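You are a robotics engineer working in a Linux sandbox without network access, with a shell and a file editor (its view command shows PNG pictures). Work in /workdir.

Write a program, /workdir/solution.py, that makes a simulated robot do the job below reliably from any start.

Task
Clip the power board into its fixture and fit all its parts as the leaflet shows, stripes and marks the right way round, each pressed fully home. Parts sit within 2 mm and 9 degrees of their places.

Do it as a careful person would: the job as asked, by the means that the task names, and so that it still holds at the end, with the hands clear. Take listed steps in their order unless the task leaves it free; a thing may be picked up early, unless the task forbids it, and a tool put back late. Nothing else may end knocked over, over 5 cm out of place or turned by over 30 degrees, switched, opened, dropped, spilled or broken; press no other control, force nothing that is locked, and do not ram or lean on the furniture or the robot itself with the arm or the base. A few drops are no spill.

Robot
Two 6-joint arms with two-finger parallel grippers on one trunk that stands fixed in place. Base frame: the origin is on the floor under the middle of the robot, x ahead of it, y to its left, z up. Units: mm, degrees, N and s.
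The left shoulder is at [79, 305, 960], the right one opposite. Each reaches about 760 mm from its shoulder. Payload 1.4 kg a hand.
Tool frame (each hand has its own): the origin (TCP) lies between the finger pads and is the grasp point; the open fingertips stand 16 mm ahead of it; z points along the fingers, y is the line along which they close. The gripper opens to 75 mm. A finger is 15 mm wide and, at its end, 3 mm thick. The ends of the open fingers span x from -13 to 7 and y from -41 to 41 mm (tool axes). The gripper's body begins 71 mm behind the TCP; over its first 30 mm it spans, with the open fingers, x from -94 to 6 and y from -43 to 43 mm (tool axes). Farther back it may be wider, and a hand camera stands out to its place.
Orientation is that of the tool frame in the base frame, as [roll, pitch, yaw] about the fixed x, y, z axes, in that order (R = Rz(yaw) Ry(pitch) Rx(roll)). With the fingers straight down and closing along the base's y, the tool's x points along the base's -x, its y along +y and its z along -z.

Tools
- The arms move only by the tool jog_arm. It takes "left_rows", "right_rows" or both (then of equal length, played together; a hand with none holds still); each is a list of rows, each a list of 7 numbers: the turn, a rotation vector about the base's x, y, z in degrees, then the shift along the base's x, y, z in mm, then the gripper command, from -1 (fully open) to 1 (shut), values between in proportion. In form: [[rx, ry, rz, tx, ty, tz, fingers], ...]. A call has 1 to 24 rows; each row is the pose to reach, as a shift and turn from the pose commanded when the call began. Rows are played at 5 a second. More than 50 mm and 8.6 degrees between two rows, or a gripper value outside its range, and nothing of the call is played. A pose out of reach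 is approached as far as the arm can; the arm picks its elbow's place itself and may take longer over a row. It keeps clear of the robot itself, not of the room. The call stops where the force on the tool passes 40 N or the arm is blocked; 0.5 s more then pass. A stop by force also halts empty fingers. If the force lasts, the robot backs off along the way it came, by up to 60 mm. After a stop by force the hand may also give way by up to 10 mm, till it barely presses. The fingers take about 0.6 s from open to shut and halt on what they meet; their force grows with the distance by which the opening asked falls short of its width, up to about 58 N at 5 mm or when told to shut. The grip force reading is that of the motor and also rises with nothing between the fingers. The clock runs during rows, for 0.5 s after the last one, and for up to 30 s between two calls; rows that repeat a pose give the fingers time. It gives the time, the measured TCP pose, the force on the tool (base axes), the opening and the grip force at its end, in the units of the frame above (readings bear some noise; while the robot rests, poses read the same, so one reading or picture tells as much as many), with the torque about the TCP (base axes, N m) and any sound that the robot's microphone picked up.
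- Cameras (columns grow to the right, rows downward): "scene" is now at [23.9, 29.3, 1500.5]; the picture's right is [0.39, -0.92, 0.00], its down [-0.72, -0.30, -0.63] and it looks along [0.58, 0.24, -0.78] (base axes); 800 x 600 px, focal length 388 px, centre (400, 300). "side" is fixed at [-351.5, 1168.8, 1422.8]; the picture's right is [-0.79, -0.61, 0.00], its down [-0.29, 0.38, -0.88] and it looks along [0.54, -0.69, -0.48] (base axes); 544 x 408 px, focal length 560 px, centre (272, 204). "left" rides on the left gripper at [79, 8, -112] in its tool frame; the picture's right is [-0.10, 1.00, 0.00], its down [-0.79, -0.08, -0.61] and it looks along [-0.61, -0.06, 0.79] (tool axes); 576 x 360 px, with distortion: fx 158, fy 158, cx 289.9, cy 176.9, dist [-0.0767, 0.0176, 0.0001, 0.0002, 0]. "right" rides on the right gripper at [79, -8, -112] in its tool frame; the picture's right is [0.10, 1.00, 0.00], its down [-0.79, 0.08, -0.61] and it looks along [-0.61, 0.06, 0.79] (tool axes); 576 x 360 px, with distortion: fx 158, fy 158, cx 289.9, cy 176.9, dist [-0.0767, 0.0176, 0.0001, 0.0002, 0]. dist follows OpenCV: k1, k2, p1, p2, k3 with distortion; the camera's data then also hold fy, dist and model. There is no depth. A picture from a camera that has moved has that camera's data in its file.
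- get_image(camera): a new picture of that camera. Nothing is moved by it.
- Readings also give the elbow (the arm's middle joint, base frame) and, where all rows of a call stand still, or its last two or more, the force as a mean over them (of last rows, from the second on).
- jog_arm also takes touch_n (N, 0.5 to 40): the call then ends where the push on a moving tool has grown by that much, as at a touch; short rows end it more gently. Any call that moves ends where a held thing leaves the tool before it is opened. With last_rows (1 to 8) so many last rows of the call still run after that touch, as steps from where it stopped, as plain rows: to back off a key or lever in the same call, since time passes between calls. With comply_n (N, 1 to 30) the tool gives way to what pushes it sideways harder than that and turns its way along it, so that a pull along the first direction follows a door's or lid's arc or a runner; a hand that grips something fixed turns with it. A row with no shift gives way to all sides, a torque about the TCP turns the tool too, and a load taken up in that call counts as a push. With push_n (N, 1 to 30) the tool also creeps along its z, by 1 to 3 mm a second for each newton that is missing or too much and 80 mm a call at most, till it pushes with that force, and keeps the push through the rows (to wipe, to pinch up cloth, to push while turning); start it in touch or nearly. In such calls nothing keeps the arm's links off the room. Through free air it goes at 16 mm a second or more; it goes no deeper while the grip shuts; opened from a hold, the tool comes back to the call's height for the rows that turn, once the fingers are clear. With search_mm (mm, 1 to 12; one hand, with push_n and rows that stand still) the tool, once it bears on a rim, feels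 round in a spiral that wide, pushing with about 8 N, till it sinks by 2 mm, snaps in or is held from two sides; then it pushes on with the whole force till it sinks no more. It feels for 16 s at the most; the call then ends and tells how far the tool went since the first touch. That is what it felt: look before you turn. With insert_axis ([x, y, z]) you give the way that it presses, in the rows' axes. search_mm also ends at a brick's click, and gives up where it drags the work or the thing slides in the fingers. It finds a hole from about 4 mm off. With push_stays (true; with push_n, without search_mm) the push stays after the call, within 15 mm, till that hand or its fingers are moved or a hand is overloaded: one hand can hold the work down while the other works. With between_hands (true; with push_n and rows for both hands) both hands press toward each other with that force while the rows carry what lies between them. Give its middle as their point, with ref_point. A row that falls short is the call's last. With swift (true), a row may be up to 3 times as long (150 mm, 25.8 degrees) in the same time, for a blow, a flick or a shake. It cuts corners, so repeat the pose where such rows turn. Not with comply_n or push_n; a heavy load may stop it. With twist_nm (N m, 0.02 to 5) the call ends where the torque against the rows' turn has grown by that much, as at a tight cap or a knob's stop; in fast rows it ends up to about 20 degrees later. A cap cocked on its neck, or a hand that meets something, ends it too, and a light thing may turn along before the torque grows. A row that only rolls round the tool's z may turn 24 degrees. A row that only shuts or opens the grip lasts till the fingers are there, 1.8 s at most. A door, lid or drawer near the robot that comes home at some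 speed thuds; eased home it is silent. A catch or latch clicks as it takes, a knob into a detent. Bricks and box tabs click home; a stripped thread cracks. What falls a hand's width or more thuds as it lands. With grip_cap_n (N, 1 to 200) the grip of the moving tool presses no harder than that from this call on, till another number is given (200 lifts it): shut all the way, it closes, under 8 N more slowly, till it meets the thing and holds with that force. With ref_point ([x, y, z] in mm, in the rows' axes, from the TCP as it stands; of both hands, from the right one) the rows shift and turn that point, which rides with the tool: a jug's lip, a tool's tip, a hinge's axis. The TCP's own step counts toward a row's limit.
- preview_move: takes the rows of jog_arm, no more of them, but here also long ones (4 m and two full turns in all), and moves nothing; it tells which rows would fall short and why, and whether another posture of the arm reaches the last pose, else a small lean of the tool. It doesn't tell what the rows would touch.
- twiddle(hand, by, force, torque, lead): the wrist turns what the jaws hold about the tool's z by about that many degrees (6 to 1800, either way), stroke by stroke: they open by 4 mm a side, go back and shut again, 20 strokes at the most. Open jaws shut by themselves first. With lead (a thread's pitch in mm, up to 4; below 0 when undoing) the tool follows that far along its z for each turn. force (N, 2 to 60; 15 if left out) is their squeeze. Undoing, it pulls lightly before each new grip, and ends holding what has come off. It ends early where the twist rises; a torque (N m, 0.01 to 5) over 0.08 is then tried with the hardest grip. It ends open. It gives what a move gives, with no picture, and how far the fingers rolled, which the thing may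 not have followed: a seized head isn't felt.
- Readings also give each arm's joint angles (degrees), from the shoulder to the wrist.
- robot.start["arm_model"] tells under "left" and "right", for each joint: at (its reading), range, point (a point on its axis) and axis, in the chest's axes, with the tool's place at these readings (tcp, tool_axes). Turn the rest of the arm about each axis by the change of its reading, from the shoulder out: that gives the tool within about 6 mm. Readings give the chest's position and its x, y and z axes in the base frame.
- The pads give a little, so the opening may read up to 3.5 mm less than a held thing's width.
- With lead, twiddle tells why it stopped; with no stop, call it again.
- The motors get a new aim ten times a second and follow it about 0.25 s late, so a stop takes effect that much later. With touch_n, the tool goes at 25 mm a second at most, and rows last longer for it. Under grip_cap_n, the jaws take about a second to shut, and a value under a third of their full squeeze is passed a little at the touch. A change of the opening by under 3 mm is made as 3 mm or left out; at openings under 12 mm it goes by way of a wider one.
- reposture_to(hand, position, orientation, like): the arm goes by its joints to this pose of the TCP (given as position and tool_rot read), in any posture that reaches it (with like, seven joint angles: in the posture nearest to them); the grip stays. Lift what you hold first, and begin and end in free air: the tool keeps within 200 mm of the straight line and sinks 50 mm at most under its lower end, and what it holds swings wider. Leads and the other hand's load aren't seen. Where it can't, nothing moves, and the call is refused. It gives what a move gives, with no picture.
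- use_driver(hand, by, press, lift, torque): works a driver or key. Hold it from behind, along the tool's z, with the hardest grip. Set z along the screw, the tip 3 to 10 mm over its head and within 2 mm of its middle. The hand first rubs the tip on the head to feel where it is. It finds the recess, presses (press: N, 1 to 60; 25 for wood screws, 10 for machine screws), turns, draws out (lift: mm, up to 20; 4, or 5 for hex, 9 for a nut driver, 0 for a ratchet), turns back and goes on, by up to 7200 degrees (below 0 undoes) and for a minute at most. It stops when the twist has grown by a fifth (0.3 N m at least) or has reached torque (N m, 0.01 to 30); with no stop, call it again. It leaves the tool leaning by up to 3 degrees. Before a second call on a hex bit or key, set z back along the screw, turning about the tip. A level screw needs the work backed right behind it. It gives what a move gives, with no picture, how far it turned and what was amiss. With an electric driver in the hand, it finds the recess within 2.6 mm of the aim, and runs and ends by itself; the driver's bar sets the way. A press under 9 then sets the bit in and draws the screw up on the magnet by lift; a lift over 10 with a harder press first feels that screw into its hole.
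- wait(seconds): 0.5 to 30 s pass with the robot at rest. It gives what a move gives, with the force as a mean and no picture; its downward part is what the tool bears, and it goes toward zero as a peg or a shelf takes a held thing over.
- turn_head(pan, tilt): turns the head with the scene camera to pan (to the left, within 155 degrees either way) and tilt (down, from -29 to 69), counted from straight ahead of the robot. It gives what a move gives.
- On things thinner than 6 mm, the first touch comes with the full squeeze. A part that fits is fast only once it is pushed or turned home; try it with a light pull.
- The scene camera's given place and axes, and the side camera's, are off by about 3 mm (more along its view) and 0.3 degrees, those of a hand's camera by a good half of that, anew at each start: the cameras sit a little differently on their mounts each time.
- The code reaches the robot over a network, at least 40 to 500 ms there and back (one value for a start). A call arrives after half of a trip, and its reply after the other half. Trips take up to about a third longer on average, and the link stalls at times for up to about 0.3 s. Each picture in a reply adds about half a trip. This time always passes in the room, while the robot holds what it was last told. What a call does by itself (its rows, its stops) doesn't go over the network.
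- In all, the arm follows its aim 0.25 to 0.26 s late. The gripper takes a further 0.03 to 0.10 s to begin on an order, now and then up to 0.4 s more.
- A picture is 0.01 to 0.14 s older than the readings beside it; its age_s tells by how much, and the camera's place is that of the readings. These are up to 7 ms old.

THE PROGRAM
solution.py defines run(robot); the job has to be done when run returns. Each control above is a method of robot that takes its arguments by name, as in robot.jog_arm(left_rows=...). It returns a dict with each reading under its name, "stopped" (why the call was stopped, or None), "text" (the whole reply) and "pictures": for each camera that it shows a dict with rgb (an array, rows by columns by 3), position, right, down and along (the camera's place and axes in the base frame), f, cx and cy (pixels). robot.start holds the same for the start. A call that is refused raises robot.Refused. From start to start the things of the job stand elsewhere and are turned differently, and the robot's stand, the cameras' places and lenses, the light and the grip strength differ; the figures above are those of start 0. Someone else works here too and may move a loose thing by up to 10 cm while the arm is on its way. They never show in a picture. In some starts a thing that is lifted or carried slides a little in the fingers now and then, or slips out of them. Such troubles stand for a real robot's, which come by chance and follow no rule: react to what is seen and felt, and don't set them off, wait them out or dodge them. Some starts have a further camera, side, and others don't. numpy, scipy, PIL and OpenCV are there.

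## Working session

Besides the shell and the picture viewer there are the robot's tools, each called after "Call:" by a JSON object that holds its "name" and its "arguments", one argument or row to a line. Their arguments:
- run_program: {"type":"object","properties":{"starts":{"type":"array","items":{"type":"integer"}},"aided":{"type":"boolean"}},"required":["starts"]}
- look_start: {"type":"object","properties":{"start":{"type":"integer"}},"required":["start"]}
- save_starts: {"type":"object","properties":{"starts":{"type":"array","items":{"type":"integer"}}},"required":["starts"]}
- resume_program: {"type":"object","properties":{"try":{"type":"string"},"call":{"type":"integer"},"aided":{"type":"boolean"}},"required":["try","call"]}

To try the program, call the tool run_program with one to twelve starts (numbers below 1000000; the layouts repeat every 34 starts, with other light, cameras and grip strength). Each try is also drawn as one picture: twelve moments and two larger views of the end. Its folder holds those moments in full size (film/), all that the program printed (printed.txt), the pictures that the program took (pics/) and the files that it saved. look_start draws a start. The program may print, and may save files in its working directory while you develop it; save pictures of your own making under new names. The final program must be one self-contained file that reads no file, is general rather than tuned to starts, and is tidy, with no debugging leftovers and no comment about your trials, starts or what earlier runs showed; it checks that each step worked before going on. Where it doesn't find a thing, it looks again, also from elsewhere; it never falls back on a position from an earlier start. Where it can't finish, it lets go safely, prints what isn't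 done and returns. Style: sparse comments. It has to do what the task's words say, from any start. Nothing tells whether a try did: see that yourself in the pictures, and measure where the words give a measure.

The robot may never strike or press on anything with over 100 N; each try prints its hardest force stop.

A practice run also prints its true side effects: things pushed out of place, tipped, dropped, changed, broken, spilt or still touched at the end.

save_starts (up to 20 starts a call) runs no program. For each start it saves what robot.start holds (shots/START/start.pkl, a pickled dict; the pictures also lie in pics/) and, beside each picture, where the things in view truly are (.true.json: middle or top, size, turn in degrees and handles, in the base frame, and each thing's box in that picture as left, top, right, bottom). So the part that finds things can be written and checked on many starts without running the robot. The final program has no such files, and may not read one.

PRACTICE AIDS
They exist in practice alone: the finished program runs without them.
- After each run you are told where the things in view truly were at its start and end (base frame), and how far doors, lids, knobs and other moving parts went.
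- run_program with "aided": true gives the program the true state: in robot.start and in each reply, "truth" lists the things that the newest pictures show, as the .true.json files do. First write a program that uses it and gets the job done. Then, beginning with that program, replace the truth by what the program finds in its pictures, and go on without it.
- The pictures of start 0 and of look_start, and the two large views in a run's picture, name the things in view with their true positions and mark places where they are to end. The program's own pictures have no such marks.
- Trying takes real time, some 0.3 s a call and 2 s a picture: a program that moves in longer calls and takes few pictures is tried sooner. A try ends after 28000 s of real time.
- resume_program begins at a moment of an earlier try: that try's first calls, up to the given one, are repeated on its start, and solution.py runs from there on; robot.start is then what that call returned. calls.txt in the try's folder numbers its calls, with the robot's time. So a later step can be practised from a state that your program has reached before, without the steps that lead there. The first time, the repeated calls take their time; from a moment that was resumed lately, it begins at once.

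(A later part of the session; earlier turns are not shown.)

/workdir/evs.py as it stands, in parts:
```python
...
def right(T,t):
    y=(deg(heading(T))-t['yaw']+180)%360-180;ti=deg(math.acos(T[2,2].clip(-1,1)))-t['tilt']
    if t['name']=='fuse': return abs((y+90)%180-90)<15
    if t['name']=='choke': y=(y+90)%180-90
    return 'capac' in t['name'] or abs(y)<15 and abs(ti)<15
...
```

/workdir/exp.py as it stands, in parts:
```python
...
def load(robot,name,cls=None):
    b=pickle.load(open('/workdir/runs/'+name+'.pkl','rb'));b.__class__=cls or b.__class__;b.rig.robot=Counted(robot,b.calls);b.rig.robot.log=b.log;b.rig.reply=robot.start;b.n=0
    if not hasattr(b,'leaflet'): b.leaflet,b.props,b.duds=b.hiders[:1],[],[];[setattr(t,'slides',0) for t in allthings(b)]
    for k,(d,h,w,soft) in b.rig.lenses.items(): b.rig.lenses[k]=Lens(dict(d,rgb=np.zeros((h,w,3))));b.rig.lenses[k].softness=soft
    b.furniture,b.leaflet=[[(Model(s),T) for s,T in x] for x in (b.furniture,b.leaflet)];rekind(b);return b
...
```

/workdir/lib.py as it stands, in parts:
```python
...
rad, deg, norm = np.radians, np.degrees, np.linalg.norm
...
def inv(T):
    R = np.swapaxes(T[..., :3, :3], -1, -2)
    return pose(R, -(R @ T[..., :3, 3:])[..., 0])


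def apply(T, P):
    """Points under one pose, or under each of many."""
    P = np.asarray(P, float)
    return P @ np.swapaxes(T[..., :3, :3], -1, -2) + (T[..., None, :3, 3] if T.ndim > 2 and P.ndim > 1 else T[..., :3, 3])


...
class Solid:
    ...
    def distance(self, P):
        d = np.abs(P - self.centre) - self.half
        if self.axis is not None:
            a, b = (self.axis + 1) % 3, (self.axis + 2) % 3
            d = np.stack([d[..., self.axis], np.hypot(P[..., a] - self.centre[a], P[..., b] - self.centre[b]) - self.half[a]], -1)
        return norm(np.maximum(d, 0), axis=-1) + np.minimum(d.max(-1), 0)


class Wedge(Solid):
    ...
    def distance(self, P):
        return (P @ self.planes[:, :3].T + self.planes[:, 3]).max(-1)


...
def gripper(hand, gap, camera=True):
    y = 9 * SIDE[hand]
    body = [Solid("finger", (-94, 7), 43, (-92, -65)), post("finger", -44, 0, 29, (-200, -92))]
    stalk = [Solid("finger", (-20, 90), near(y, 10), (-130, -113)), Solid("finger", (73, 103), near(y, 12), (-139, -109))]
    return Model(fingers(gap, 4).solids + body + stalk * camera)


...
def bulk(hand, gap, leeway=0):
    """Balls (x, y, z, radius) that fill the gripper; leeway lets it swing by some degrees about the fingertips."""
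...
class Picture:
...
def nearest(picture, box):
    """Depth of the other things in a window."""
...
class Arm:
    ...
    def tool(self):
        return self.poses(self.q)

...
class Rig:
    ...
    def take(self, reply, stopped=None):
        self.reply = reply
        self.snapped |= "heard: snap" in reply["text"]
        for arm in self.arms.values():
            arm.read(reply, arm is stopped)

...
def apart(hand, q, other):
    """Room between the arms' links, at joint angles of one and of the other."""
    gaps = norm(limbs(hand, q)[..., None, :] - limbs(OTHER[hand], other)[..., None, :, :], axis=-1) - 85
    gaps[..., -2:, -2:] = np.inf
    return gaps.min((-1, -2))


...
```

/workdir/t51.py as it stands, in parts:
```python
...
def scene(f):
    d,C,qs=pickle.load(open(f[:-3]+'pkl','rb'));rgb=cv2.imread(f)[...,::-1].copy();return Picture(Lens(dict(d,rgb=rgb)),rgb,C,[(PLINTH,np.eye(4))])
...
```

```bash
cd /workdir && cat src/j_job.py; grep -n "def gripper" -B22 -A42 src/b_models.py; grep -n "def limbs" -A22 src/a_geometry.py
```

```text
# ---------------------------------------------------------------- the job

PATIENCE = 7000


class Job(Worker):
    mishap, filled = None, ()

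    def resting_places(self, part, rests):
        """Poses in which a part can be left for the time being, and what each costs."""
        spots = apply(self.fixture.T, [(x, y, 0) for x in range(-340, 341, 20) for y in range(-185, 150, 20)]) * (1, 1, 0) + TABLE * UP
        if part is self.board:
            return self.board_places(spots)
        room = clearance(pose(None, spots), np.array([(0, 0, 4, 0.0)]), self.obstacles(part), 70.0)
        cost = np.where((room > 30) & self.bare(spots), 25 / np.maximum(room, 1) + norm((spots - (390, 0, 0))[:, :2], axis=1) / 250, np.inf)
        spots, cost = (a[draw(cost, min(25, np.isfinite(cost).sum()))] for a in (spots, cost))
        turns = pose(rz(rad(np.arange(0, 360, 20)))) @ np.array(rests)[:, None]
        places = pose(None, spots)[:, None] @ turns.reshape(-1, 4, 4)
        return places.reshape(-1, 4, 4), np.repeat(cost, places.shape[1])

    def board_places(self, spots):
        """The same for the board: across the fixture, on the table, or on what lies flat there."""
        across = self.fixture.T @ pose(rz(rad([s * a for s in (-1, 1) for a in range(60, 121, 15)])), (0, 0, 5.8))
        flat = pose(rz(CHANCE.uniform(0, 2 * math.pi, 4000)), CHANCE.choice(spots, 4000) + 1.6 * UP)
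        flat = flat[np.all([Map.at(self.top, apply(flat, corner)) for corner in BOARD_CORNERS], 0)]
        things = [thing for thing in self.obstacles(self.board) if all(thing is not prop for prop in self.props)]
        low, high = (clearance(shifted(flat, z * UP), rim(BOARD.model, np.eye(4)), things, 8.0) > 6 for z in (0, 15))
        sets = across, flat[low & high], shifted(flat[~low & high], 9 * UP)
        return np.concatenate(sets), np.repeat((0, 1, 2), [len(places) for places in sets])

    def set_aside(self, part, goal):
        """Moves a part to where it can be taken up well for its goal."""
        if not part.holder:
            arm, G = min(((arm, self.rough_picks(arm, part)) for arm in self.arms.values()), key=lambda o: o[1].cost.min(initial=np.inf))
            if not len(G):
                return self.shove(part)
            if not self.pick(arm, part, G[:1]):
                return
            self.examine(View(self, arm), part)
        arm, kind = part.holder, part.kind
        hanging = [aim(0, lean)[2] @ part.T[:3, :3] for lean in (0, 25)]
        for rests in ([rest @ S for rest in kind.steady for S in kind.alike[:24:2]], [part.model.resting(-up) for up in hanging]):
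            places, cost = self.resting_places(part, rests)
            for drop in (0, 4, 10):
                ways = Grasps(shifted(places, drop * UP) @ inv(part.T), np.full(len(places), part.width), cost)
                if len(ways := ways.plus(self.reach(arm, part, ways, np.eye(4)[None], 12, 3 * (not drop))[0]).sample(200)):
                    return self.put_down(part, self.best_place(part, goal, shifted(ways.T @ part.T, -drop * UP), ways.cost / 2)[1])
        raise Trouble(f"there is nowhere to put the {part.name} down")

    def fetch(self, part, goal):
        """Takes a part up by a grasp that leads on to its goal; moves it first where that pays."""
        for limit in (2.2, 3.5, 6, 12):
            cost, arm, grasp = self.first_grasp(part, goal)
            self.planned(part, cost, arm, grasp)
            rest = max(part.kind.steady, key=lambda T: T[2, :3] @ part.T[2, :3])
            if cost > limit and self.best_place(part, goal, self.resting_places(part, [rest])[0])[0] + 1 < cost or cost > limit + 3:
                self.set_aside(part, goal)
            elif self.pick(arm, part, grasp):
                return
        raise Trouble(f"there is no good grasp on the {part.name}")

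    def planned(self, *a):
        pass

    def get_bearings(self):
        places = self.survey()
        for arm in self.arms.values():
            if not arm.calibrated:
                self.park(self.other(arm))
                self.calibrate(arm)
        self.inspect(places)

    def clear_fixture(self):
        for _ in range(12):
            if not self.board:
                self.inspect(self.survey())
            if not self.blocking():
                self.inspect([place for place in self.overlook(self.fixture) if self.in_fixture(place)])
            if not self.blocking():
                return
            part = min(self.blocking(), key=self.hardness)
            if not part.holder:
                self.check(part)
            if part in self.blocking():
                self.set_aside(part, self.fixture.T @ SEAT @ next(s for s in SLOTS if s.kind == part.name).entry)
        raise Trouble("the fixture doesn't get empty")

    def blocking(self):
        return [part for part in self.parts if part.holder or self.in_fixture(part.middle)]

    def hardness(self, part):
        return 0 if part.holder else min(self.picks(arm, part).cost.min(initial=99) for arm in self.arms.values())

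    def lay_board(self):
        if not self.board or self.mishap and not self.board.holder:
            self.clear_fixture()
        board, fixture = self.board, self.fixture
        if not board.holder:
            self.check(board)
            self.fetch(board, fixture.T @ SEAT)
        arm = board.holder
        self.examine(View(self, arm), board)
        if not np.isfinite(self.fitting(arm, board, fixture.T @ SEAT, board.grasp)[0][0]):
            self.set_aside(board, fixture.T @ SEAT)
            raise Trouble("the board has to be gripped anew")
        self.make_way(arm, fixture.T[:3, 3])
        self.travel(arm, shifted(fixture.T, 28 * UP) @ inv(board.T))

        def look():
            view = View(self, arm)
            view.observe(fixture)
            self.belief.blur(board, board.doubt(1, 1))
            self.examine(view, board)

        look()
        arm.settle(shifted(fixture.T, 22 * UP) @ inv(board.T), 1.5)
        look()
        hunt = Hunt(self, board, fixture, SEAT, 3, spread(0.7, 0.3))
        for _ in range(14):
            hunt.level = 3
            hunt.dab(4)
            if hunt.landings[-1, 3] < 1.8:
                break
        else:
            hunt.leave()
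            raise Trouble("the board doesn't go into its fixture")
        arm.bear(0, board.middle)
        self.release(board)
        look()
        off = inv(fixture.T @ SEAT) @ board.T
        if norm(off[:2, 3]) > 2 or apply(off, BOARD_CORNERS)[:, 2].max() > 1.8:
            raise Trouble("the board doesn't lie flat in its fixture")
        self.mounted = True

    def stroke(self, pivot):
        """The hand and the poses with which a clip is turned on from where it stands."""
        turns, best = np.r_[np.arange(min(self.clips[pivot], 80), 88, 6), 93], (np.inf, None, None)
        W = self.fixture.T @ np.array([wing(pivot, turn) for turn in turns])
        for arm, lean, flip in itertools.product(self.arms.values(), range(0, 51, 5), (1, -1)):
            z = aim(deg(math.atan2(W[0, 1, 3] - 300 * SIDE[arm.hand], W[0, 0, 3] - 60)), lean)[:, 2]
            y = flip * unit(np.cross(z, W[:, :3, 0]))
            x = np.cross(y, z)
            T = pose(np.stack([x, y, 0 * x + z], -1), apply(W, (3, 0, 8.5)) - 16 * z - 0.75 * x)
            n = int(np.argmin(np.r_[np.minimum(slack(arm.hand, arm.joints(T)), slack(arm.hand, arm.joints(shifted(T, 25 * UP)))) > 3, False]))
            cost = lean / 12 + 2.5 * (n < len(T)) * (1 - n / 2 / len(T))
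            if n >= min(len(T), 4) and cost < best[0]:
                best = cost, arm, T[:n]
        if best[1] is None:
            raise Trouble("a clip is out of reach")
        return best[1:]

    def read_clip(self, arm, pivot):
        view = View(self, arm)
        view.observe(self.board)
        picture = view.picture()
        found = max((fit(picture, CLIP, self.fixture.T @ wing(pivot, turn), spread(1, (0.3, 0.3, 6)), (0.8, 0, 0)) for turn in range(0, 91, 15)),
                    key=lambda e: e.gain)
        self.note(view, self.board, found)
        self.clips[pivot] = 45 + np.sign(pivot[0] * pivot[1]) * deg(heading(inv(self.fixture.T @ wing(pivot, 45)) @ found.T))

    def shut_clip(self, pivot):
        for _ in range(4):
            arm, poses = self.stroke(pivot)
            self.make_way(arm, poses[0, :3, 3])
            self.travel(arm, shifted(poses[0], 20 * UP), 17)
            self.look(arm, self.board)
            arm.settle(poses[0], 1.2, 6)
            arm.grip(0)
            arm.glide(*poses[1:], poses[-1], step=24)
            arm.grip(17)
            arm.glide(shifted(arm.tool, 25 * UP), step=10)
            self.read_clip(arm, pivot)
            if self.clips[pivot] > 85:
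                return
        raise Trouble("a clip doesn't shut")

    def fit_part(self, slot):
        part = next((part for part in self.parts if part.holder and part.name == slot.kind), None)
        if part is None:
            self.let_go()
            part = self.find(slot.kind)
            self.check(part)
            self.fetch(part, self.board.T @ slot.entry)
        for _ in range(6):
            if part.gauged is None:
                self.gauge(part)
            goal = self.board.T @ slot.entry
            direct = self.fitting(part.holder, part, goal, part.grasp)[0][0]
            options = self.takings(part, goal) if direct > 2.5 else part.grasp[:0]
            self.planned(part, direct, options.cost.min(initial=np.inf), None)
            if self.hand_over(part, options[options.cost < min(direct, 7)]):
                continue
            if not np.isfinite(direct):
                break
            if self.insert(part, slot):
                return
        self.set_aside(part, goal)
        raise Trouble(f"the {part.name} has to be gripped anew")

    def vacant(self, slots):
        return [slot for slot in slots if all(part.slot is not slot for part in self.parts)]

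    def fill(self, slots):
        """Fits what is missing from some slots, in their order."""
        while vacant := self.vacant(slots):
            self.fit_part(vacant[0])

    def go_on_to(self, slot):
        """Fits a slot's part, and first those that have come loose again."""
        self.fill((*self.filled, slot))
        self.filled += (slot,)

    def look_over(self):
        """Checks every part once more, from both hands."""
        self.fill(SLOTS)
        for part in self.parts:
            part.eyes = []
        for arm in self.arms.values():
            self.make_way(arm, self.board.middle)
            self.face(arm, self.board)
            self.audit(arm)
        self.audit(arm, *[part for part in self.parts if part.slot and not part.eyes])

    def find(self, name):
        if name not in [part.name for part in self.spare()]:
            self.take_stock()
        for part in sorted(self.spare(), key=lambda part: norm(part.middle - self.fixture.middle)):
            if part.name == name:
                return part
        raise Trouble(f"no {name} is to be seen")

    def recover(self):
        """Takes the hands up into free air, and forgets what they have lost."""
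        for arm in self.arms.values():
            load = self.held(arm)
            if load and arm.gap < arm.clamped - 4:
                load.put(load.world, spread(30, 20))
                if load is self.board:
                    self.board = None
                else:
                    self.parts.remove(load)
                arm.grip(30)
            if self.room(arm, arm.tool[None])[0] < 15:
                arm.glide(raised(arm.tool, 40), step=10)

    def let_go(self):
        """Puts down whatever a hand holds."""
        for load in filter(None, map(self.held, self.arms.values())):
            self.set_aside(load, self.goal(load))

    def goal(self, part):
        slots = [slot.entry for slot in self.vacant(SLOTS) if slot.kind == part.name]
        return self.fixture.T @ SEAT @ (slots + [np.eye(4)])[0]

    def attempt(self, step, tries=10):
        """Does a step, and again after a mishap; gives what kept it from being done, if anything."""
        for k in range(tries):
            try:
                if self.mishap:
                    self.recover()
                if k % 3 == 2:
                    self.let_go()
                step()
                self.mishap = None
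                break
            except (Trouble, self.rig.robot.Refused) as trouble:
                self.mishap = trouble
                self.troubled(trouble)
            if self.rig.reply["t"] > PATIENCE:
                break
        return self.mishap

    def stand_clear(self):
        self.let_go()
        for arm in sorted(self.arms.values(), key=lambda arm: -arm.tip[2]):
            self.park(arm)

    def troubled(self, trouble):
        pass

    def steps(self):
        yield "find the things", self.get_bearings
        yield "empty the fixture", self.clear_fixture
        yield "lay the board in", self.lay_board
        for pivot in PIVOTS:
            yield "shut a clip", partial(self.shut_clip, pivot)
        yield "look round", self.take_stock
        for slot in SLOTS:
            yield f"fit the {slot.kind}", partial(self.go_on_to, slot)
        yield "see that all parts sit right", self.look_over
        yield "take the hands clear", self.stand_clear


def run(robot):
    job = Job(robot)
    steps = list(job.steps())
    for k, (name, step) in enumerate(steps):
        if mishap := job.attempt(step):
            print(f"Not done: {name} ({mishap}).")
            if not job.mounted or min(job.clips.values()) < 60 and name != "shut a clip":
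                print("Not begun:", ", ".join(later for later, _ in steps[k + 1:-1]))
                job.attempt(job.stand_clear)
                return
275-
276-
277-def leaflet_model():
278-    def marks(P, N, paints):
279-        x, z = P[:, 0], P[:, 2]
280-        mark(paints, (np.abs(np.abs(np.abs(x) - 100) - 50) < 41) & (np.abs(z % 81 - 34) < 22) & (z < 230) & ((z > 80) | (x < -100)), "floor")
281-        mark(paints, (np.abs(np.abs(x - 53) - 79) < 53) & (np.abs(z - 46) < 29), "black")
282-    return Model([Wedge("white", [(x, y + t, z) for x in (-211, 211) for y, z in ((0, 0), (150, 266)) for t in (0, 6)])], marks)
283-
284-
285-def wing(pivot, turn):
286-    """A swing clip on the fixture, from open at 0 degrees to shut at 90."""
287-    return pose(rz(np.sign(pivot[1]) * rad(90 + np.sign(pivot[0]) * turn)), (*pivot, 0))
288-
289-
290-@lru_cache(32)
291-def fingers(gap, pieces=2):
292-    return Model([Wedge("finger", [(x, s * (gap / 2 + y), z) for z, slant, *faces in FINGER[k:k + 2] for x in (slant, EDGE) for y in faces])
293-                  for s in (-1, 1) for k in range(pieces)])
294-
295-
296-@lru_cache(32)
297:def gripper(hand, gap, camera=True):
298-    y = 9 * SIDE[hand]
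299-    body = [Solid("finger", (-94, 7), 43, (-92, -65)), post("finger", -44, 0, 29, (-200, -92))]
300-    stalk = [Solid("finger", (-20, 90), near(y, 10), (-130, -113)), Solid("finger", (73, 103), near(y, 12), (-139, -109))]
301-    return Model(fingers(gap, 4).solids + body + stalk * camera)
302-
303-
304-@lru_cache(64)
305-def bulk(hand, gap, leeway=0):
306-    """Balls (x, y, z, radius) that fill the gripper; leeway lets it swing by some degrees about the fingertips."""
307-    balls = []
308-    for z in (14.6, 11, 7, 2, -4, -11, -19, -28, -39, -54):
309-        slant, inner, outer = (np.interp(-z, [-f[0] for f in FINGER], [f[k] for f in FINGER]) for k in (1, 2, 3))
310-        r = (outer - inner) / 2
311-        for x in np.linspace(slant + r, EDGE - r, int((EDGE - slant) / (2.5 + 1.3 * r)) + 1):
312-            balls += [(x, s * (gap / 2 + inner + r), z, r + max(-0.04 * z, 0)) for s in (-1, 1)]
313-    balls += [(x, y, -78, 20) for x in (-81, -56, -31, -6) for y in (-30, -10, 10, 30)]
314-    balls += [(-44, 0, z, 34) for z in (-110, -140, -170)] + [(x, 9 * SIDE[hand], -122, 13) for x in (0, 20, 40, 60)]
315-    balls = np.array(balls + [(88, 9 * SIDE[hand], -124, 19)])
316-    balls[:, 3] += rad(leeway) * np.hypot(balls[:, 0], balls[:, 2] - 16)
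317-    return balls
318-
319-
320-class Pinch(Solid):
321-    """Two opposite faces to grip: those of a box across one axis."""
322-
323-    def __init__(self, across, x, y, z):
324-        super().__init__("black", x, y, z)
325-        self.across = across
326-
327-
328-@dataclass(eq=False)
329-class Kind:
330-    """A sort of part: its outline on the board, its grips, its flattest side, and the axis that it is round about."""
331-    model: Model
332-    outline: tuple = (0, 0)
333-    pinches: tuple = ()
334-    down: tuple = (0, 0, -1)
335-    axis: int = None
336-    marked: bool = True
337-    makeshift: tuple = ()
338-    vague: float = 0.4
339-    snaps: bool = False
169:def limbs(hand, q):
170-    """Middles of balls, about 50 mm in radius, that fill an arm from its upper half on; the last two are the hand."""
171-    frames = links(hand, q)
172-    spots = ([(0, 0, 110), (0, 0, 190)], [(0, 0, 0), (-55, 0, 60), (-60, 0, 120), (-60, 0, 180)], [(0, 0, 0)], [(0, 0, 0)],
173-             [(-44, 0, -90), (0, 0, -10)])
174-    return np.concatenate([apply(T, P) for T, P in zip(frames, spots)], -2)
175-
176-
177-def axes(hand, frames):
178-    """Direction of each joint's axis, and a point on it."""
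179-    s, (shoulder, elbow, wrist, swivel, tool) = SIDE[hand], frames
180-    ways = [(0, 0, -s), shoulder[:3, 1], elbow[:3, 1], wrist[:3, 1], -s * swivel[:3, 0], -s * tool[:3, 2]]
181-    return np.array(ways), np.array([(60, s * 300, 960)] + [T[:3, 3] for T in (shoulder, elbow, wrist, swivel, swivel)])
182-
183-
184-def sag(hand, q):
185-    """How far the arm's weight bends each joint beyond its reading."""
186-    frames = links(hand, q)
187-    ways, points = axes(hand, frames)
188-    centres = np.array([apply(T, c) for T, c in zip(frames, LINK_CENTRES)])
189-    moments = np.cross(centres - points[:, None], -9.81e-3 * UP) * (np.arange(1, 6) >= np.arange(6)[:, None])[..., None]
190-    return GIVE * np.einsum("jk,jlk,l->j", ways, moments, LINK_MASSES)
191-
```

```bash
cd /workdir && rm -f v/* && python -c "
import cv2,numpy as np
s=cv2.imread('runs/047_start141/scene.png')[180:370,320:530]
d=cv2.imread('runs/047_start141/side.png')
l=cv2.imread('runs/047_start141/left.png');r=cv2.imread('runs/047_start141/right.png')
g=lambda i:(255*(i/255)**.6).astype(np.uint8)
s=cv2.resize(g(s),(576,521),interpolation=cv2.INTER_CUBIC)
print(d.shape)
d=cv2.resize(g(d),(576,432));d=np.vstack([d,np.zeros((521-432,576,3),np.uint8)])
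cv2.imwrite('v/a.jpg',np.vstack([np.hstack([s,d]),np.hstack([g(l),g(r)])]))
"; grep -n "TROUBLE" runs/046_start141/log.txt | head; grep -n "TROUBLE" runs/046_start138/log.txt | head; cat lg.py
```

```text
(408, 544, 3)
390:1218 TROUBLE the small capacitor doesn't go in @go_on_to.fill.fit_part
469:1403 TROUBLE the left hand doesn't get to where it should @gauge.meet.travel
603:1662 TROUBLE the fuse doesn't sit right @fill.fit_part.insert
613:1698 TROUBLE the fuse is not where it was @fit_part.fetch.pick
633:1754 TROUBLE the fuse is not where it was @fill.fit_part.check
647:1809 TROUBLE the fuse is not where it was @fill.fit_part.check
680:1996 TROUBLE the fuse is not where it was @fit_part.fetch.pick
705:2079 TROUBLE the fuse is not where it was @fetch.set_aside.pick
724:2129 TROUBLE the fuse is not where it was @fill.fit_part.check
738:2192 TROUBLE no hand can get at the fuse @fit_part.fetch.set_aside
210:717 TROUBLE the fuse is not where it was @fill.fit_part.check
232:814 TROUBLE the fuse is not where it was @set_aside.shove.check
255:949 TROUBLE the fuse is not where it was @fill.fit_part.check
284:1121 TROUBLE no hand can get at the fuse @fit_part.fetch.set_aside
293:1135 TROUBLE no hand can get at the fuse @fit_part.fetch.set_aside
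299:1146 TROUBLE no hand can get at the fuse @fit_part.fetch.set_aside
301:1146 TROUBLE no hand can get at the fuse @fit_part.fetch.set_aside
303:1146 TROUBLE no hand can get at the fuse @fit_part.fetch.set_aside
305:1146 TROUBLE no hand can get at the fuse @fit_part.fetch.set_aside
307:1146 TROUBLE no hand can get at the fuse @fit_part.fetch.set_aside
import sys,glob,re
run=sorted(glob.glob(f'runs/{sys.argv[1]}*'))[0] if not glob.glob(f'runs/{sys.argv[1]}') else f'runs/{sys.argv[1]}';a,b=map(float,sys.argv[2:4]);drop=sys.argv[4] if len(sys.argv)>4 else 'board 0|fixture 0|furn'
dabs=[]
for l in open(run+'/log.txt'):
    m=re.match(r'(\d+) ',l)
    if m: t=int(m[1])
    if not a<=t<=b or re.search(drop,l): continue
    l=re.sub(r'\s+',' ',l).replace('[ ','[').replace('np.int64','').replace('array','').replace('. ',' ').replace('.]',']').replace('-0 ','0 ').replace(', ',',').replace(' 0.',' .').replace('-0.','-.')
    if ' dab ' in l: dabs.append(l);continue
    if dabs: print(dabs[-1],'z:',' '.join(d.split(']')[1].split()[-1] for d in dabs[:-1]));dabs=[]
    print(l[:170])
```

View /workdir/v/a.jpg

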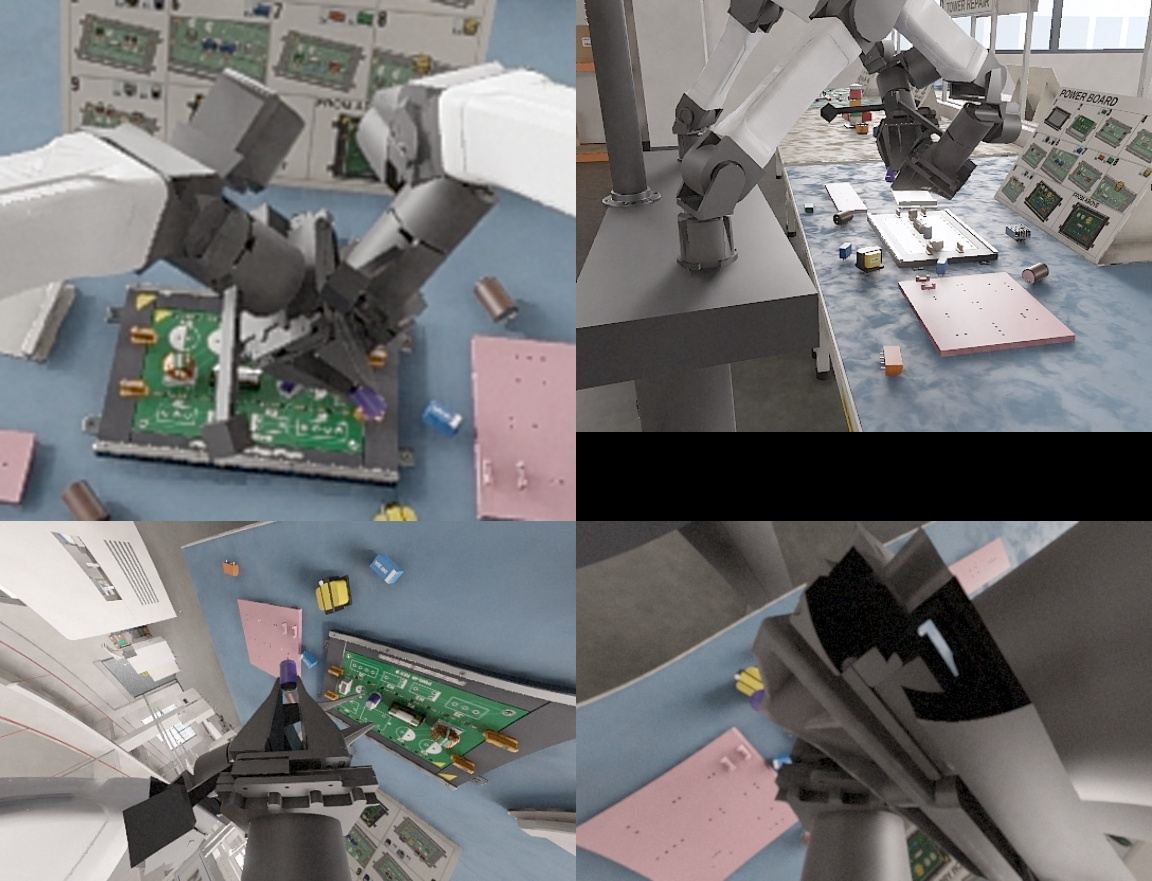

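```bash
cd /workdir && python lg.py 046_start141 1340 1410 | tail -20; ls runs/046_start141/state*.pkl | tail -12; awk '$1>=625 && $1<=648' runs/046_start141/calls.txt | cut -c1-150
```

```text
1352 see 269 r small cap .83 48 .64 |T -1 0 -1 y5 t-2 
1352 see 270 r small cap .84 49 .64 |T -1 0 -1 y5 t-2 
1352 shift .44 
1352 see 272 l small cap .88 82 .89 [0 0 0 0 0 0] |T -1 0 -1 y5 t-2 
1356 see 274 l small cap .87 84 .89 [0 0 0 0 0 0] |T -1 0 -1 y5 t-1 
1358 see 276 l small cap .86 87 .9 [0 0 0 0 0 0] |T -1 0 -1 y5 t-1 
1367 seize left True 14.4 16 [0 .9 0 .1 0 0 ] 
1403 TROUBLE the left hand doesn't get to where it should @gauge.meet.travel 
runs/046_start141/state131.pkl
runs/046_start141/state152.pkl
runs/046_start141/state162.pkl
runs/046_start141/state195.pkl
runs/046_start141/state292.pkl
runs/046_start141/state346.pkl
runs/046_start141/state37.pkl
runs/046_start141/state392.pkl
runs/046_start141/state590.pkl
runs/046_start141/state749.pkl
runs/046_start141/state77.pkl
runs/046_start141/state963.pkl
625 1356.3 s get_image
626 1358.1 s jog_arm
627 1358.4 s get_image
628 1360.0 s jog_arm
629 1361.0 s jog_arm
630 1362.2 s jog_arm
631 1363.2 s jog_arm
632 1364.2 s jog_arm
633 1365.4 s jog_arm
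634 1366.6 s jog_arm
635 1368.6 s jog_arm
636 1370.0 s preview_move
637 1375.6 s jog_arm
638 1381.2 s jog_arm
639 1384.8 s jog_arm
640 1386.1 s jog_arm
641 1387.4 s jog_arm
642 1388.7 s jog_arm
643 1390.0 s jog_arm
644 1392.2 s jog_arm
645 1393.4 s jog_arm
646 1394.6 s jog_arm
647 1395.8 s jog_arm
648 1397.0 s jog_arm
```

```bash
cd /workdir && cat > t93.py <<'E'
from exp import *
r=pickle.load(open('runs/047_start141/r.pkl','rb'))
print(type(r),list(r)[:30] if isinstance(r,dict) else [type(x) for x in r])
E
python t93.py; cat runs/047_start141/solution.py 2>/dev/null || cat solution.py; sed -n 1,60p src/c_vision.py | grep -n "class\|def "; grep -n "^def nearest" -A12 src/c_vision.py; ls runs/046_start141 | grep -v "fit\|shot\|state" | head -30
```

```text
<class 'dict'> ['stopped', 'text', 't', 'left_position', 'left_tool_rot', 'left_force', 'left_torque', 'left_finger_gap', 'left_grasp_force', 'left_joint angles', 'left_elbow', 'right_position', 'right_tool_rot', 'right_force', 'right_torque', 'right_finger_gap', 'right_grasp_force', 'right_joint angles', 'right_elbow', "left joints allow a turn about the tool's z of", 'chest position', 'chest axes', 'head pan, tilt', 'truth', 'arm_model']
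import cv2,pickle
def run(robot):
    print({k:v for k,v in robot.start.items() if 'joint' in k or 'force' in k or 'position' in k or 'torque' in k})
    pickle.dump({k:v for k,v in robot.start.items() if k!='pictures'},open('r.pkl','wb'))
    for c in ('scene','side','left','right'):
        try: cv2.imwrite(c+'.png',robot.get_image(camera=c)['pictures'][c]['rgb'][...,::-1])
        except Exception as e: print(c,str(e)[:50])
    try: robot.reposture_to(hand='left',position=robot.start['left_position'],orientation=robot.start['left_tool_rot'])
    except Exception as e: print(str(e)[:300])
5:def blur(img, sigma):
9:def grow(mask, n):
13:def fill_in(img, known, sigma=1.5):
22:class Lens:
23:    def __init__(self, data):
34:    def pixels(self, xy):
41:    def project(self, P):
44:    def rays(self, box, fine=1):
52:    def window(self, T, solid, pad):
163:def nearest(picture, box):
164-    """Depth of the other things in a window."""
165-    u0, v0, u1, v1 = box
166-    depth = np.full((v1 - v0, u1 - u0), np.inf, np.float32)
167-    for model, T in picture.others:
168-        T = inv(picture.camera) @ T
169-        a0, b0, a1, b1 = picture.lens.window(T, model.box, 1)
170-        a0, b0, a1, b1 = max(a0, u0), max(b0, v0), min(a1, u1), min(b1, v1)
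171-        if a0 < a1 and b0 < b1:
172-            cut = np.s_[b0 - v0:b1 - v0, a0 - u0:a1 - u0]
173-            depth[cut] = np.minimum(depth[cut], cast(picture.lens, model, T, (a0, b0, a1, b1))[0])
174-    return depth
175-
calls.txt
film
film.png
learn.txt
log.txt
odd001.jpg
odd030.jpg
odd062.jpg
odd371.jpg
odd383.jpg
odd392.jpg
odd399.jpg
odd406.jpg
odd411.jpg
odd416.jpg
odd430.jpg
odd439.jpg
odd456.jpg
odd462.jpg
odd476.jpg
odd488.jpg
odd501.jpg
odd510.jpg
odd519.jpg
odd528.jpg
odd533.jpg
odd544.jpg
odd553.jpg
odd568.jpg
odd577.jpg
```

```bash
cd /workdir && cat > t93.py <<'E'
from exp import *
r=pickle.load(open('runs/047_start141/r.pkl','rb'))
class R: start=r;Refused=Exception
b=load(R,'046_start141/state590')
b.rig.take(r)
L,Rr=b.arms['left'],b.arms['right']
print('q',deg(L.q),deg(Rr.q))
for a,o in ((L,Rr),(Rr,L)):
    balls=bulk(a.hand,round(a.gap));P=apply(inv(o.tool)@a.tool,balls[:,:3]);d=gripper(o.hand,round(o.gap)).distance(P.astype(np.float32))-balls[:,3]
    k=np.argsort(d)[:4];print(a.hand,d[k],balls[k],P[k],sep='\n')
print(apart('left',L.q,Rr.q))
ims=[]
for a in (L,Rr):
    im=cv2.imread(f'runs/047_start141/{a.hand}.png');im=(255*(im/255)**.6).astype(np.uint8)
    for o,col in ((L,(0,255,0)),(Rr,(0,0,255))):
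        p=Picture(b.rig.lenses[a.hand],im,a.tool@a.seat,[(gripper(o.hand,round(o.gap),o is not a),o.tool)])
        m=np.isfinite(nearest(p,(0,0,576,360))).astype(np.uint8)
        cv2.drawContours(im,cv2.findContours(m,cv2.RETR_LIST,cv2.CHAIN_APPROX_NONE)[0],-1,col,1)
    ims.append(im)
cv2.imwrite('v/a.jpg',np.hstack(ims))
E
python t93.py
```

```text
q [ 38.9  37.8  83.7  27.8 -32.   46.4] [ 18.4  45.9  78.7  60.4 -36.7  59.8]
left
[-8.2 -7.4 -6.9 -6.6]
[[-66.8  22.1 -54.   14.1]
 [-82.1  22.1 -54.   14.1]
 [-66.8 -22.1 -54.   14.1]
 [-53.6  18.1 -39.    9.9]]
[[ 12.4  41.6 -54.1]
 [  2.3  52.3 -58.7]
 [ 13.5  25.1 -95.1]
 [  9.8  21.8 -50.5]]
right
[-10.8  -9.   -8.8  -6.5]
[[ -6.  30. -78.  20.]
 [ -6.  10. -78.  20.]
 [ -6. -10. -78.  20.]
 [ -6. -30. -78.  20.]]
[[-77.9  -3.9 -38.4]
 [-64.  -11.4 -26.1]
 [-50.2 -18.9 -13.8]
 [-36.3 -26.4  -1.5]]
49.07871631969195
```

View /workdir/v/a.jpg

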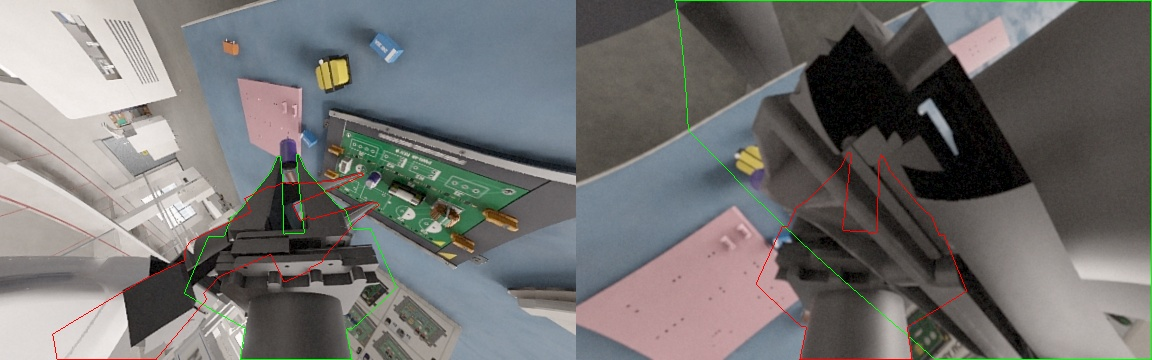

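```bash
cd /workdir && sed -n 339,440p src/b_models.py; grep -n "^FINGER\|^EDGE\|^PIN" src/*.py; cat ed.py; sed -n 1,200p mock.py | head -70
```

```text
    snaps: bool = False
    weight: float = 0.1

    @cached_property
    def ends(self):
        box = self.model.box
        return Pinch(2 if self.axis is None else self.axis, *zip(box.centre - box.half, box.centre + box.half))

    @property
    def shiny(self):
        return self.model.solids[0].paint in SHINY

    def spins(self, step):
        return [np.eye(4)] if self.axis is None else list(pose(about(self.axis, rad(np.arange(0, 360, step)))))

    @cached_property
    def alike(self):
        """Turns that change nothing."""
        return np.array([np.eye(4)] if self.marked else [pose(rz(a)) @ S for a in (0, math.pi) for S in self.spins(15)])

    @cached_property
    def flips(self):
        """Turns that leave the bulk as it is, but not the marks or the pins."""
        centre = pose(None, self.model.middle)
        halves = [np.eye(4)] + [pose(about(k, math.pi)) for k in (range(3) if self.axis is None else (0,))]
        turns = [centre @ H @ S @ inv(centre) for H in halves for S in self.spins(30)]
        return [T for T in turns if angle(T, self.alike).min() > 1]

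    @cached_property
    def rests(self):
        """The ways in which the part can lie on a level, the likeliest first."""
        downs = []
        for down in [S[:3, :3] @ self.down for S in self.spins(45)] + [*np.eye(3), *-np.eye(3)] * (self.axis != 0):
            if all((self.alike[:, :3, :3] @ other @ down).max() < 0.9 for other in downs):
                downs.append(down)
        return [self.model.resting(down) for down in downs]

    @cached_property
    def steady(self):
        """The rests on which it doesn't topple."""
        ways = rz(rad(np.arange(0, 360, 10)))[:, :, 0]
        feet = [P[P[:, 2] < 0.6] for P in (apply(T, self.model.hull) for T in self.rests)]
        return [T for T, P in zip(self.rests, feet) if ((P @ ways.T).max(0).min() > 1.5 if self.axis is None else abs(T[2, self.axis]) < 0.1)]

    def oddity(self, T):
        """From 0 for the likeliest way to lie to 1 for one that needs a prop."""
        tilts = [deg(math.acos(min(rest[2, :3] @ T[2, :3], 1))) for rest in self.steady]
        return min((min(tilts) / 16) ** 2 + 0.3 * (np.argmin(tilts) > 0), 1) if self.axis is None else 0


@dataclass
class Slot:
    kind: str
    place: tuple
    turn: int = 0

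    @property
    def seat(self):
        return pose(rz(rad(self.turn)), (*self.place, 13.5 * (self.kind == "fuse")))

    @property
    def entry(self):
        """Where the hand lets go: the fuse is laid on its clips."""
        return shifted(self.seat, 6 * UP * (self.kind == "fuse"))

    def holes(self):
        return [apply(self.seat, leg)[:2] for leg in KINDS[self.kind].model.legs]


KINDS = {
    "header": Kind(header(), (14, 25.6), (Pinch(1, 6, 12, (0, 15)),), (0.94, 0, -0.342), makeshift=(Pinch(0, (-6, 8), 4, (7, 14)),)),
    "fuse": Kind(fuse(), (0, 0), (Pinch(1, 12, 5.1, 1.5), Pinch(0, 19, 4.4, 4.4)), axis=0, marked=False, vague=1.2, snaps=True),
    "choke": Kind(choke(), (27.8, 19.6), (Pinch(1, 10, 7.5, (6, 26)), Pinch(0, 12.5, 7, (12, 18))), marked=False),
    "small capacitor": Kind(capacitor("purple", 8, 24.8, 7.5), (18, 18), (Pinch(1, 1.5, 8, (0, 25)),), (-1, 0, 0), 2),
    "relay": Kind(relay(), (31, 14.8), (Pinch(1, 14.5, 6.5, (0, 20.5)), Pinch(0, 14.5, 6.5, (0, 20.5)))),
    "four-way terminal": Kind(terminal("orange", 4), (41.8, 15.6), (Pinch(1, 20, 7, (0, 15)), Pinch(0, 20, 7, (0, 19))), (0, -1, 0), snaps=True),
    "three-way terminal": Kind(terminal("green", 3), (32, 15.6), (Pinch(1, 15, 7, (0, 15)), Pinch(0, 15, 7, (0, 19))), (0, -1, 0), snaps=True),
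    "transformer": Kind(transformer(), (43.6, 36.8), (Pinch(1, 9.5, 16.5, (6, 29)), Pinch(0, 21, 7.5, (0, 32))), weight=1.5),
    "regulator": Kind(regulator(), (35.8, 26), (Pinch(0, 17, (-6.5, 11.5), (0, 39)), Pinch(1, 8, 11.5, (6, 26))), (0, -1, 0), snaps=True),
    "large capacitor": Kind(capacitor("brown", 12.5, 40.5, 10), (26.8, 26.8), (Pinch(1, 1.5, 12.5, (0, 40.5)),), (-1, 0, 0), 2, snaps=True),
}
SLOTS = [
    Slot("header", (82, -7)), Slot("fuse", tuple(HOLDER)),
    Slot("choke", (-66, -7)), Slot("small capacitor", (32, -7)), Slot("small capacitor", (57, -7), 180),
    Slot("relay", (-20, -46)), Slot("relay", (19, -46)),
    Slot("four-way terminal", (64, -46)), Slot("three-way terminal", (-64, -46)),
    Slot("transformer", (20, 35)),
    Slot("regulator", (70, 35)), Slot("large capacitor", (-32, 35)), Slot("large capacitor", (-68, 35)),
]
BOARD = Kind(board_model(), (0, 0), tuple(Pinch(axis, near(HOLDER[0], 22), near(HOLDER[1], 8), (0, 7)) for axis in (0, 1)), weight=1.65)
BOARD_CORNERS = CORNERS[::2] * (100, 65, 0)
LUMP = Kind(Model([post("black", 0, 0, 20, (0, 32))]))
PIVOTS = list(itertools.product((-109, 109), (-28, 28)))
FIXTURE, CLIP = fixture_model(), clip_model()
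OPEN_FIXTURE = Model(FIXTURE.solids + [Solid("amber", near(x, s.half[1]), y + np.sign(y) * np.array(near(s.centre[0], s.half[0])),
                                             near(s.centre[2], s.half[2])) for x, y in PIVOTS for s in CLIP.solids[:2]], FIXTURE.marks)
LEAFLET = leaflet_model()
PLATES = (Model([Solid("pink", 100, 90, (0, 9)), Solid("pink", (-98, -60), (-61, -43), (9, 18))]), Model([Solid("pink", 120, 32, (0, 9))]))
REST = Model([Solid("white", 75, 45, (0, 3))] + [Solid("white", (s * 63, s * 75), 45, (0, 22)) for s in (-1, 1)])
SEAT = pose(None, (0, 0, 0.9))
PLINTH = Model([Solid("black", (-75, 160), 414, (878, 895)), post("black", 0, 0, 110, (0, 880)), post("black", -46, 0, 45, (890, 1450))]
               + [post("black", 60, y, 55, (890, 1000)) for y in (-300, 300)])
src/b_models.py:106:PIN = 5.0
src/b_models.py:273:FINGER = (16, -5, 0, 2.9), (-8, -26.5, 0.7, 6.8), (-46, -70, 3.2, 22.3), (-52, -94, 3.2, 27), (-66, -94, 3.2, 27)
src/b_models.py:274:EDGE = 6.5
def sub(p,*pairs):
    p='/workdir/'+p;s=open(p).read()
    for a,b in pairs:
        if isinstance(a,tuple):
            i=s.index(a[0]);j=s.index(a[1],i) if a[1] else len(s);s=s[:i]+b+s[j:]
        else:
            assert a in s,(p,a);s=s.replace(a,b)
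    open(p,'w').write(s)
from vz2 import *
class Mock:
    Refused=KeyError
    def __init__(s,b):
        s.start={'t':0};s.T={h:a.order for h,a in b.arms.items()};s.gap={h:a.gap for h,a in b.arms.items()};s.t=0;s.b=b;s.width=None
        s.pics=pickle.load(open('/workdir/shots/0/start.pkl','rb'))['pictures']
    def reply(s):
        r=dict(t=s.t,text='',stopped=None)
        for h,T in s.T.items():
            r.update({h+'_position':T[:3,3],h+'_tool_rot':Rotation.from_matrix(T[:3,:3]).as_euler('xyz',degrees=True),h+'_force':[0,0,0],h+'_finger_gap':s.gap[h],h+'_joint angles':[0]*7})
        return r
    def jog_arm(s,**k):
        for h,a in s.b.arms.items():
            if h+'_rows' in k:
                json.dumps(k);r=k[h+'_rows'][-1];s.t+=len(k[h+'_rows'])/5+.8
                q=inverse(h,pose(rotation(rad(r[:3]))@a.order[:3,:3],a.order[:3,3]+r[3:6]))
                s.T[h]=forward(h,q-np.clip(a.lead,-a.friction,a.friction)-a.droop-a.strain/STIFFNESS);s.gap[h]=37.5*(1-r[6]) or s.width or 0
        return s.reply()
    def reposture_to(s,**k): return s.reply()
    def turn_head(s,**k): return s.reply()
    def preview_move(s,**k): json.dumps(k);print('preview');return s.reply()
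    def get_image(s,camera): return dict(s.reply(),pictures=s.pics)
def mocked(name):
    b=offline(name);m=Mock(b);b.rig.robot=Counted(m);b.rig.reply=m.reply();b.note=lambda *a:0;b.mark=print
    for p in b.parts: p.credit=0
    os.makedirs('/tmp/mock',exist_ok=True);os.chdir('/tmp/mock')
    def seize(arm,part): m.width=squared(part.kind,inv(arm.tool)@part.world)[1];return Job.seize(b,arm,part)
    b.seize=seize;b.examine=lambda *a:True;b.unmoved=lambda *a:True;View.observe=lambda *a:True;View.glance=lambda s,t:t.world
    for p in b.parts+[b.board]: p.rivals=[]
    return b
```

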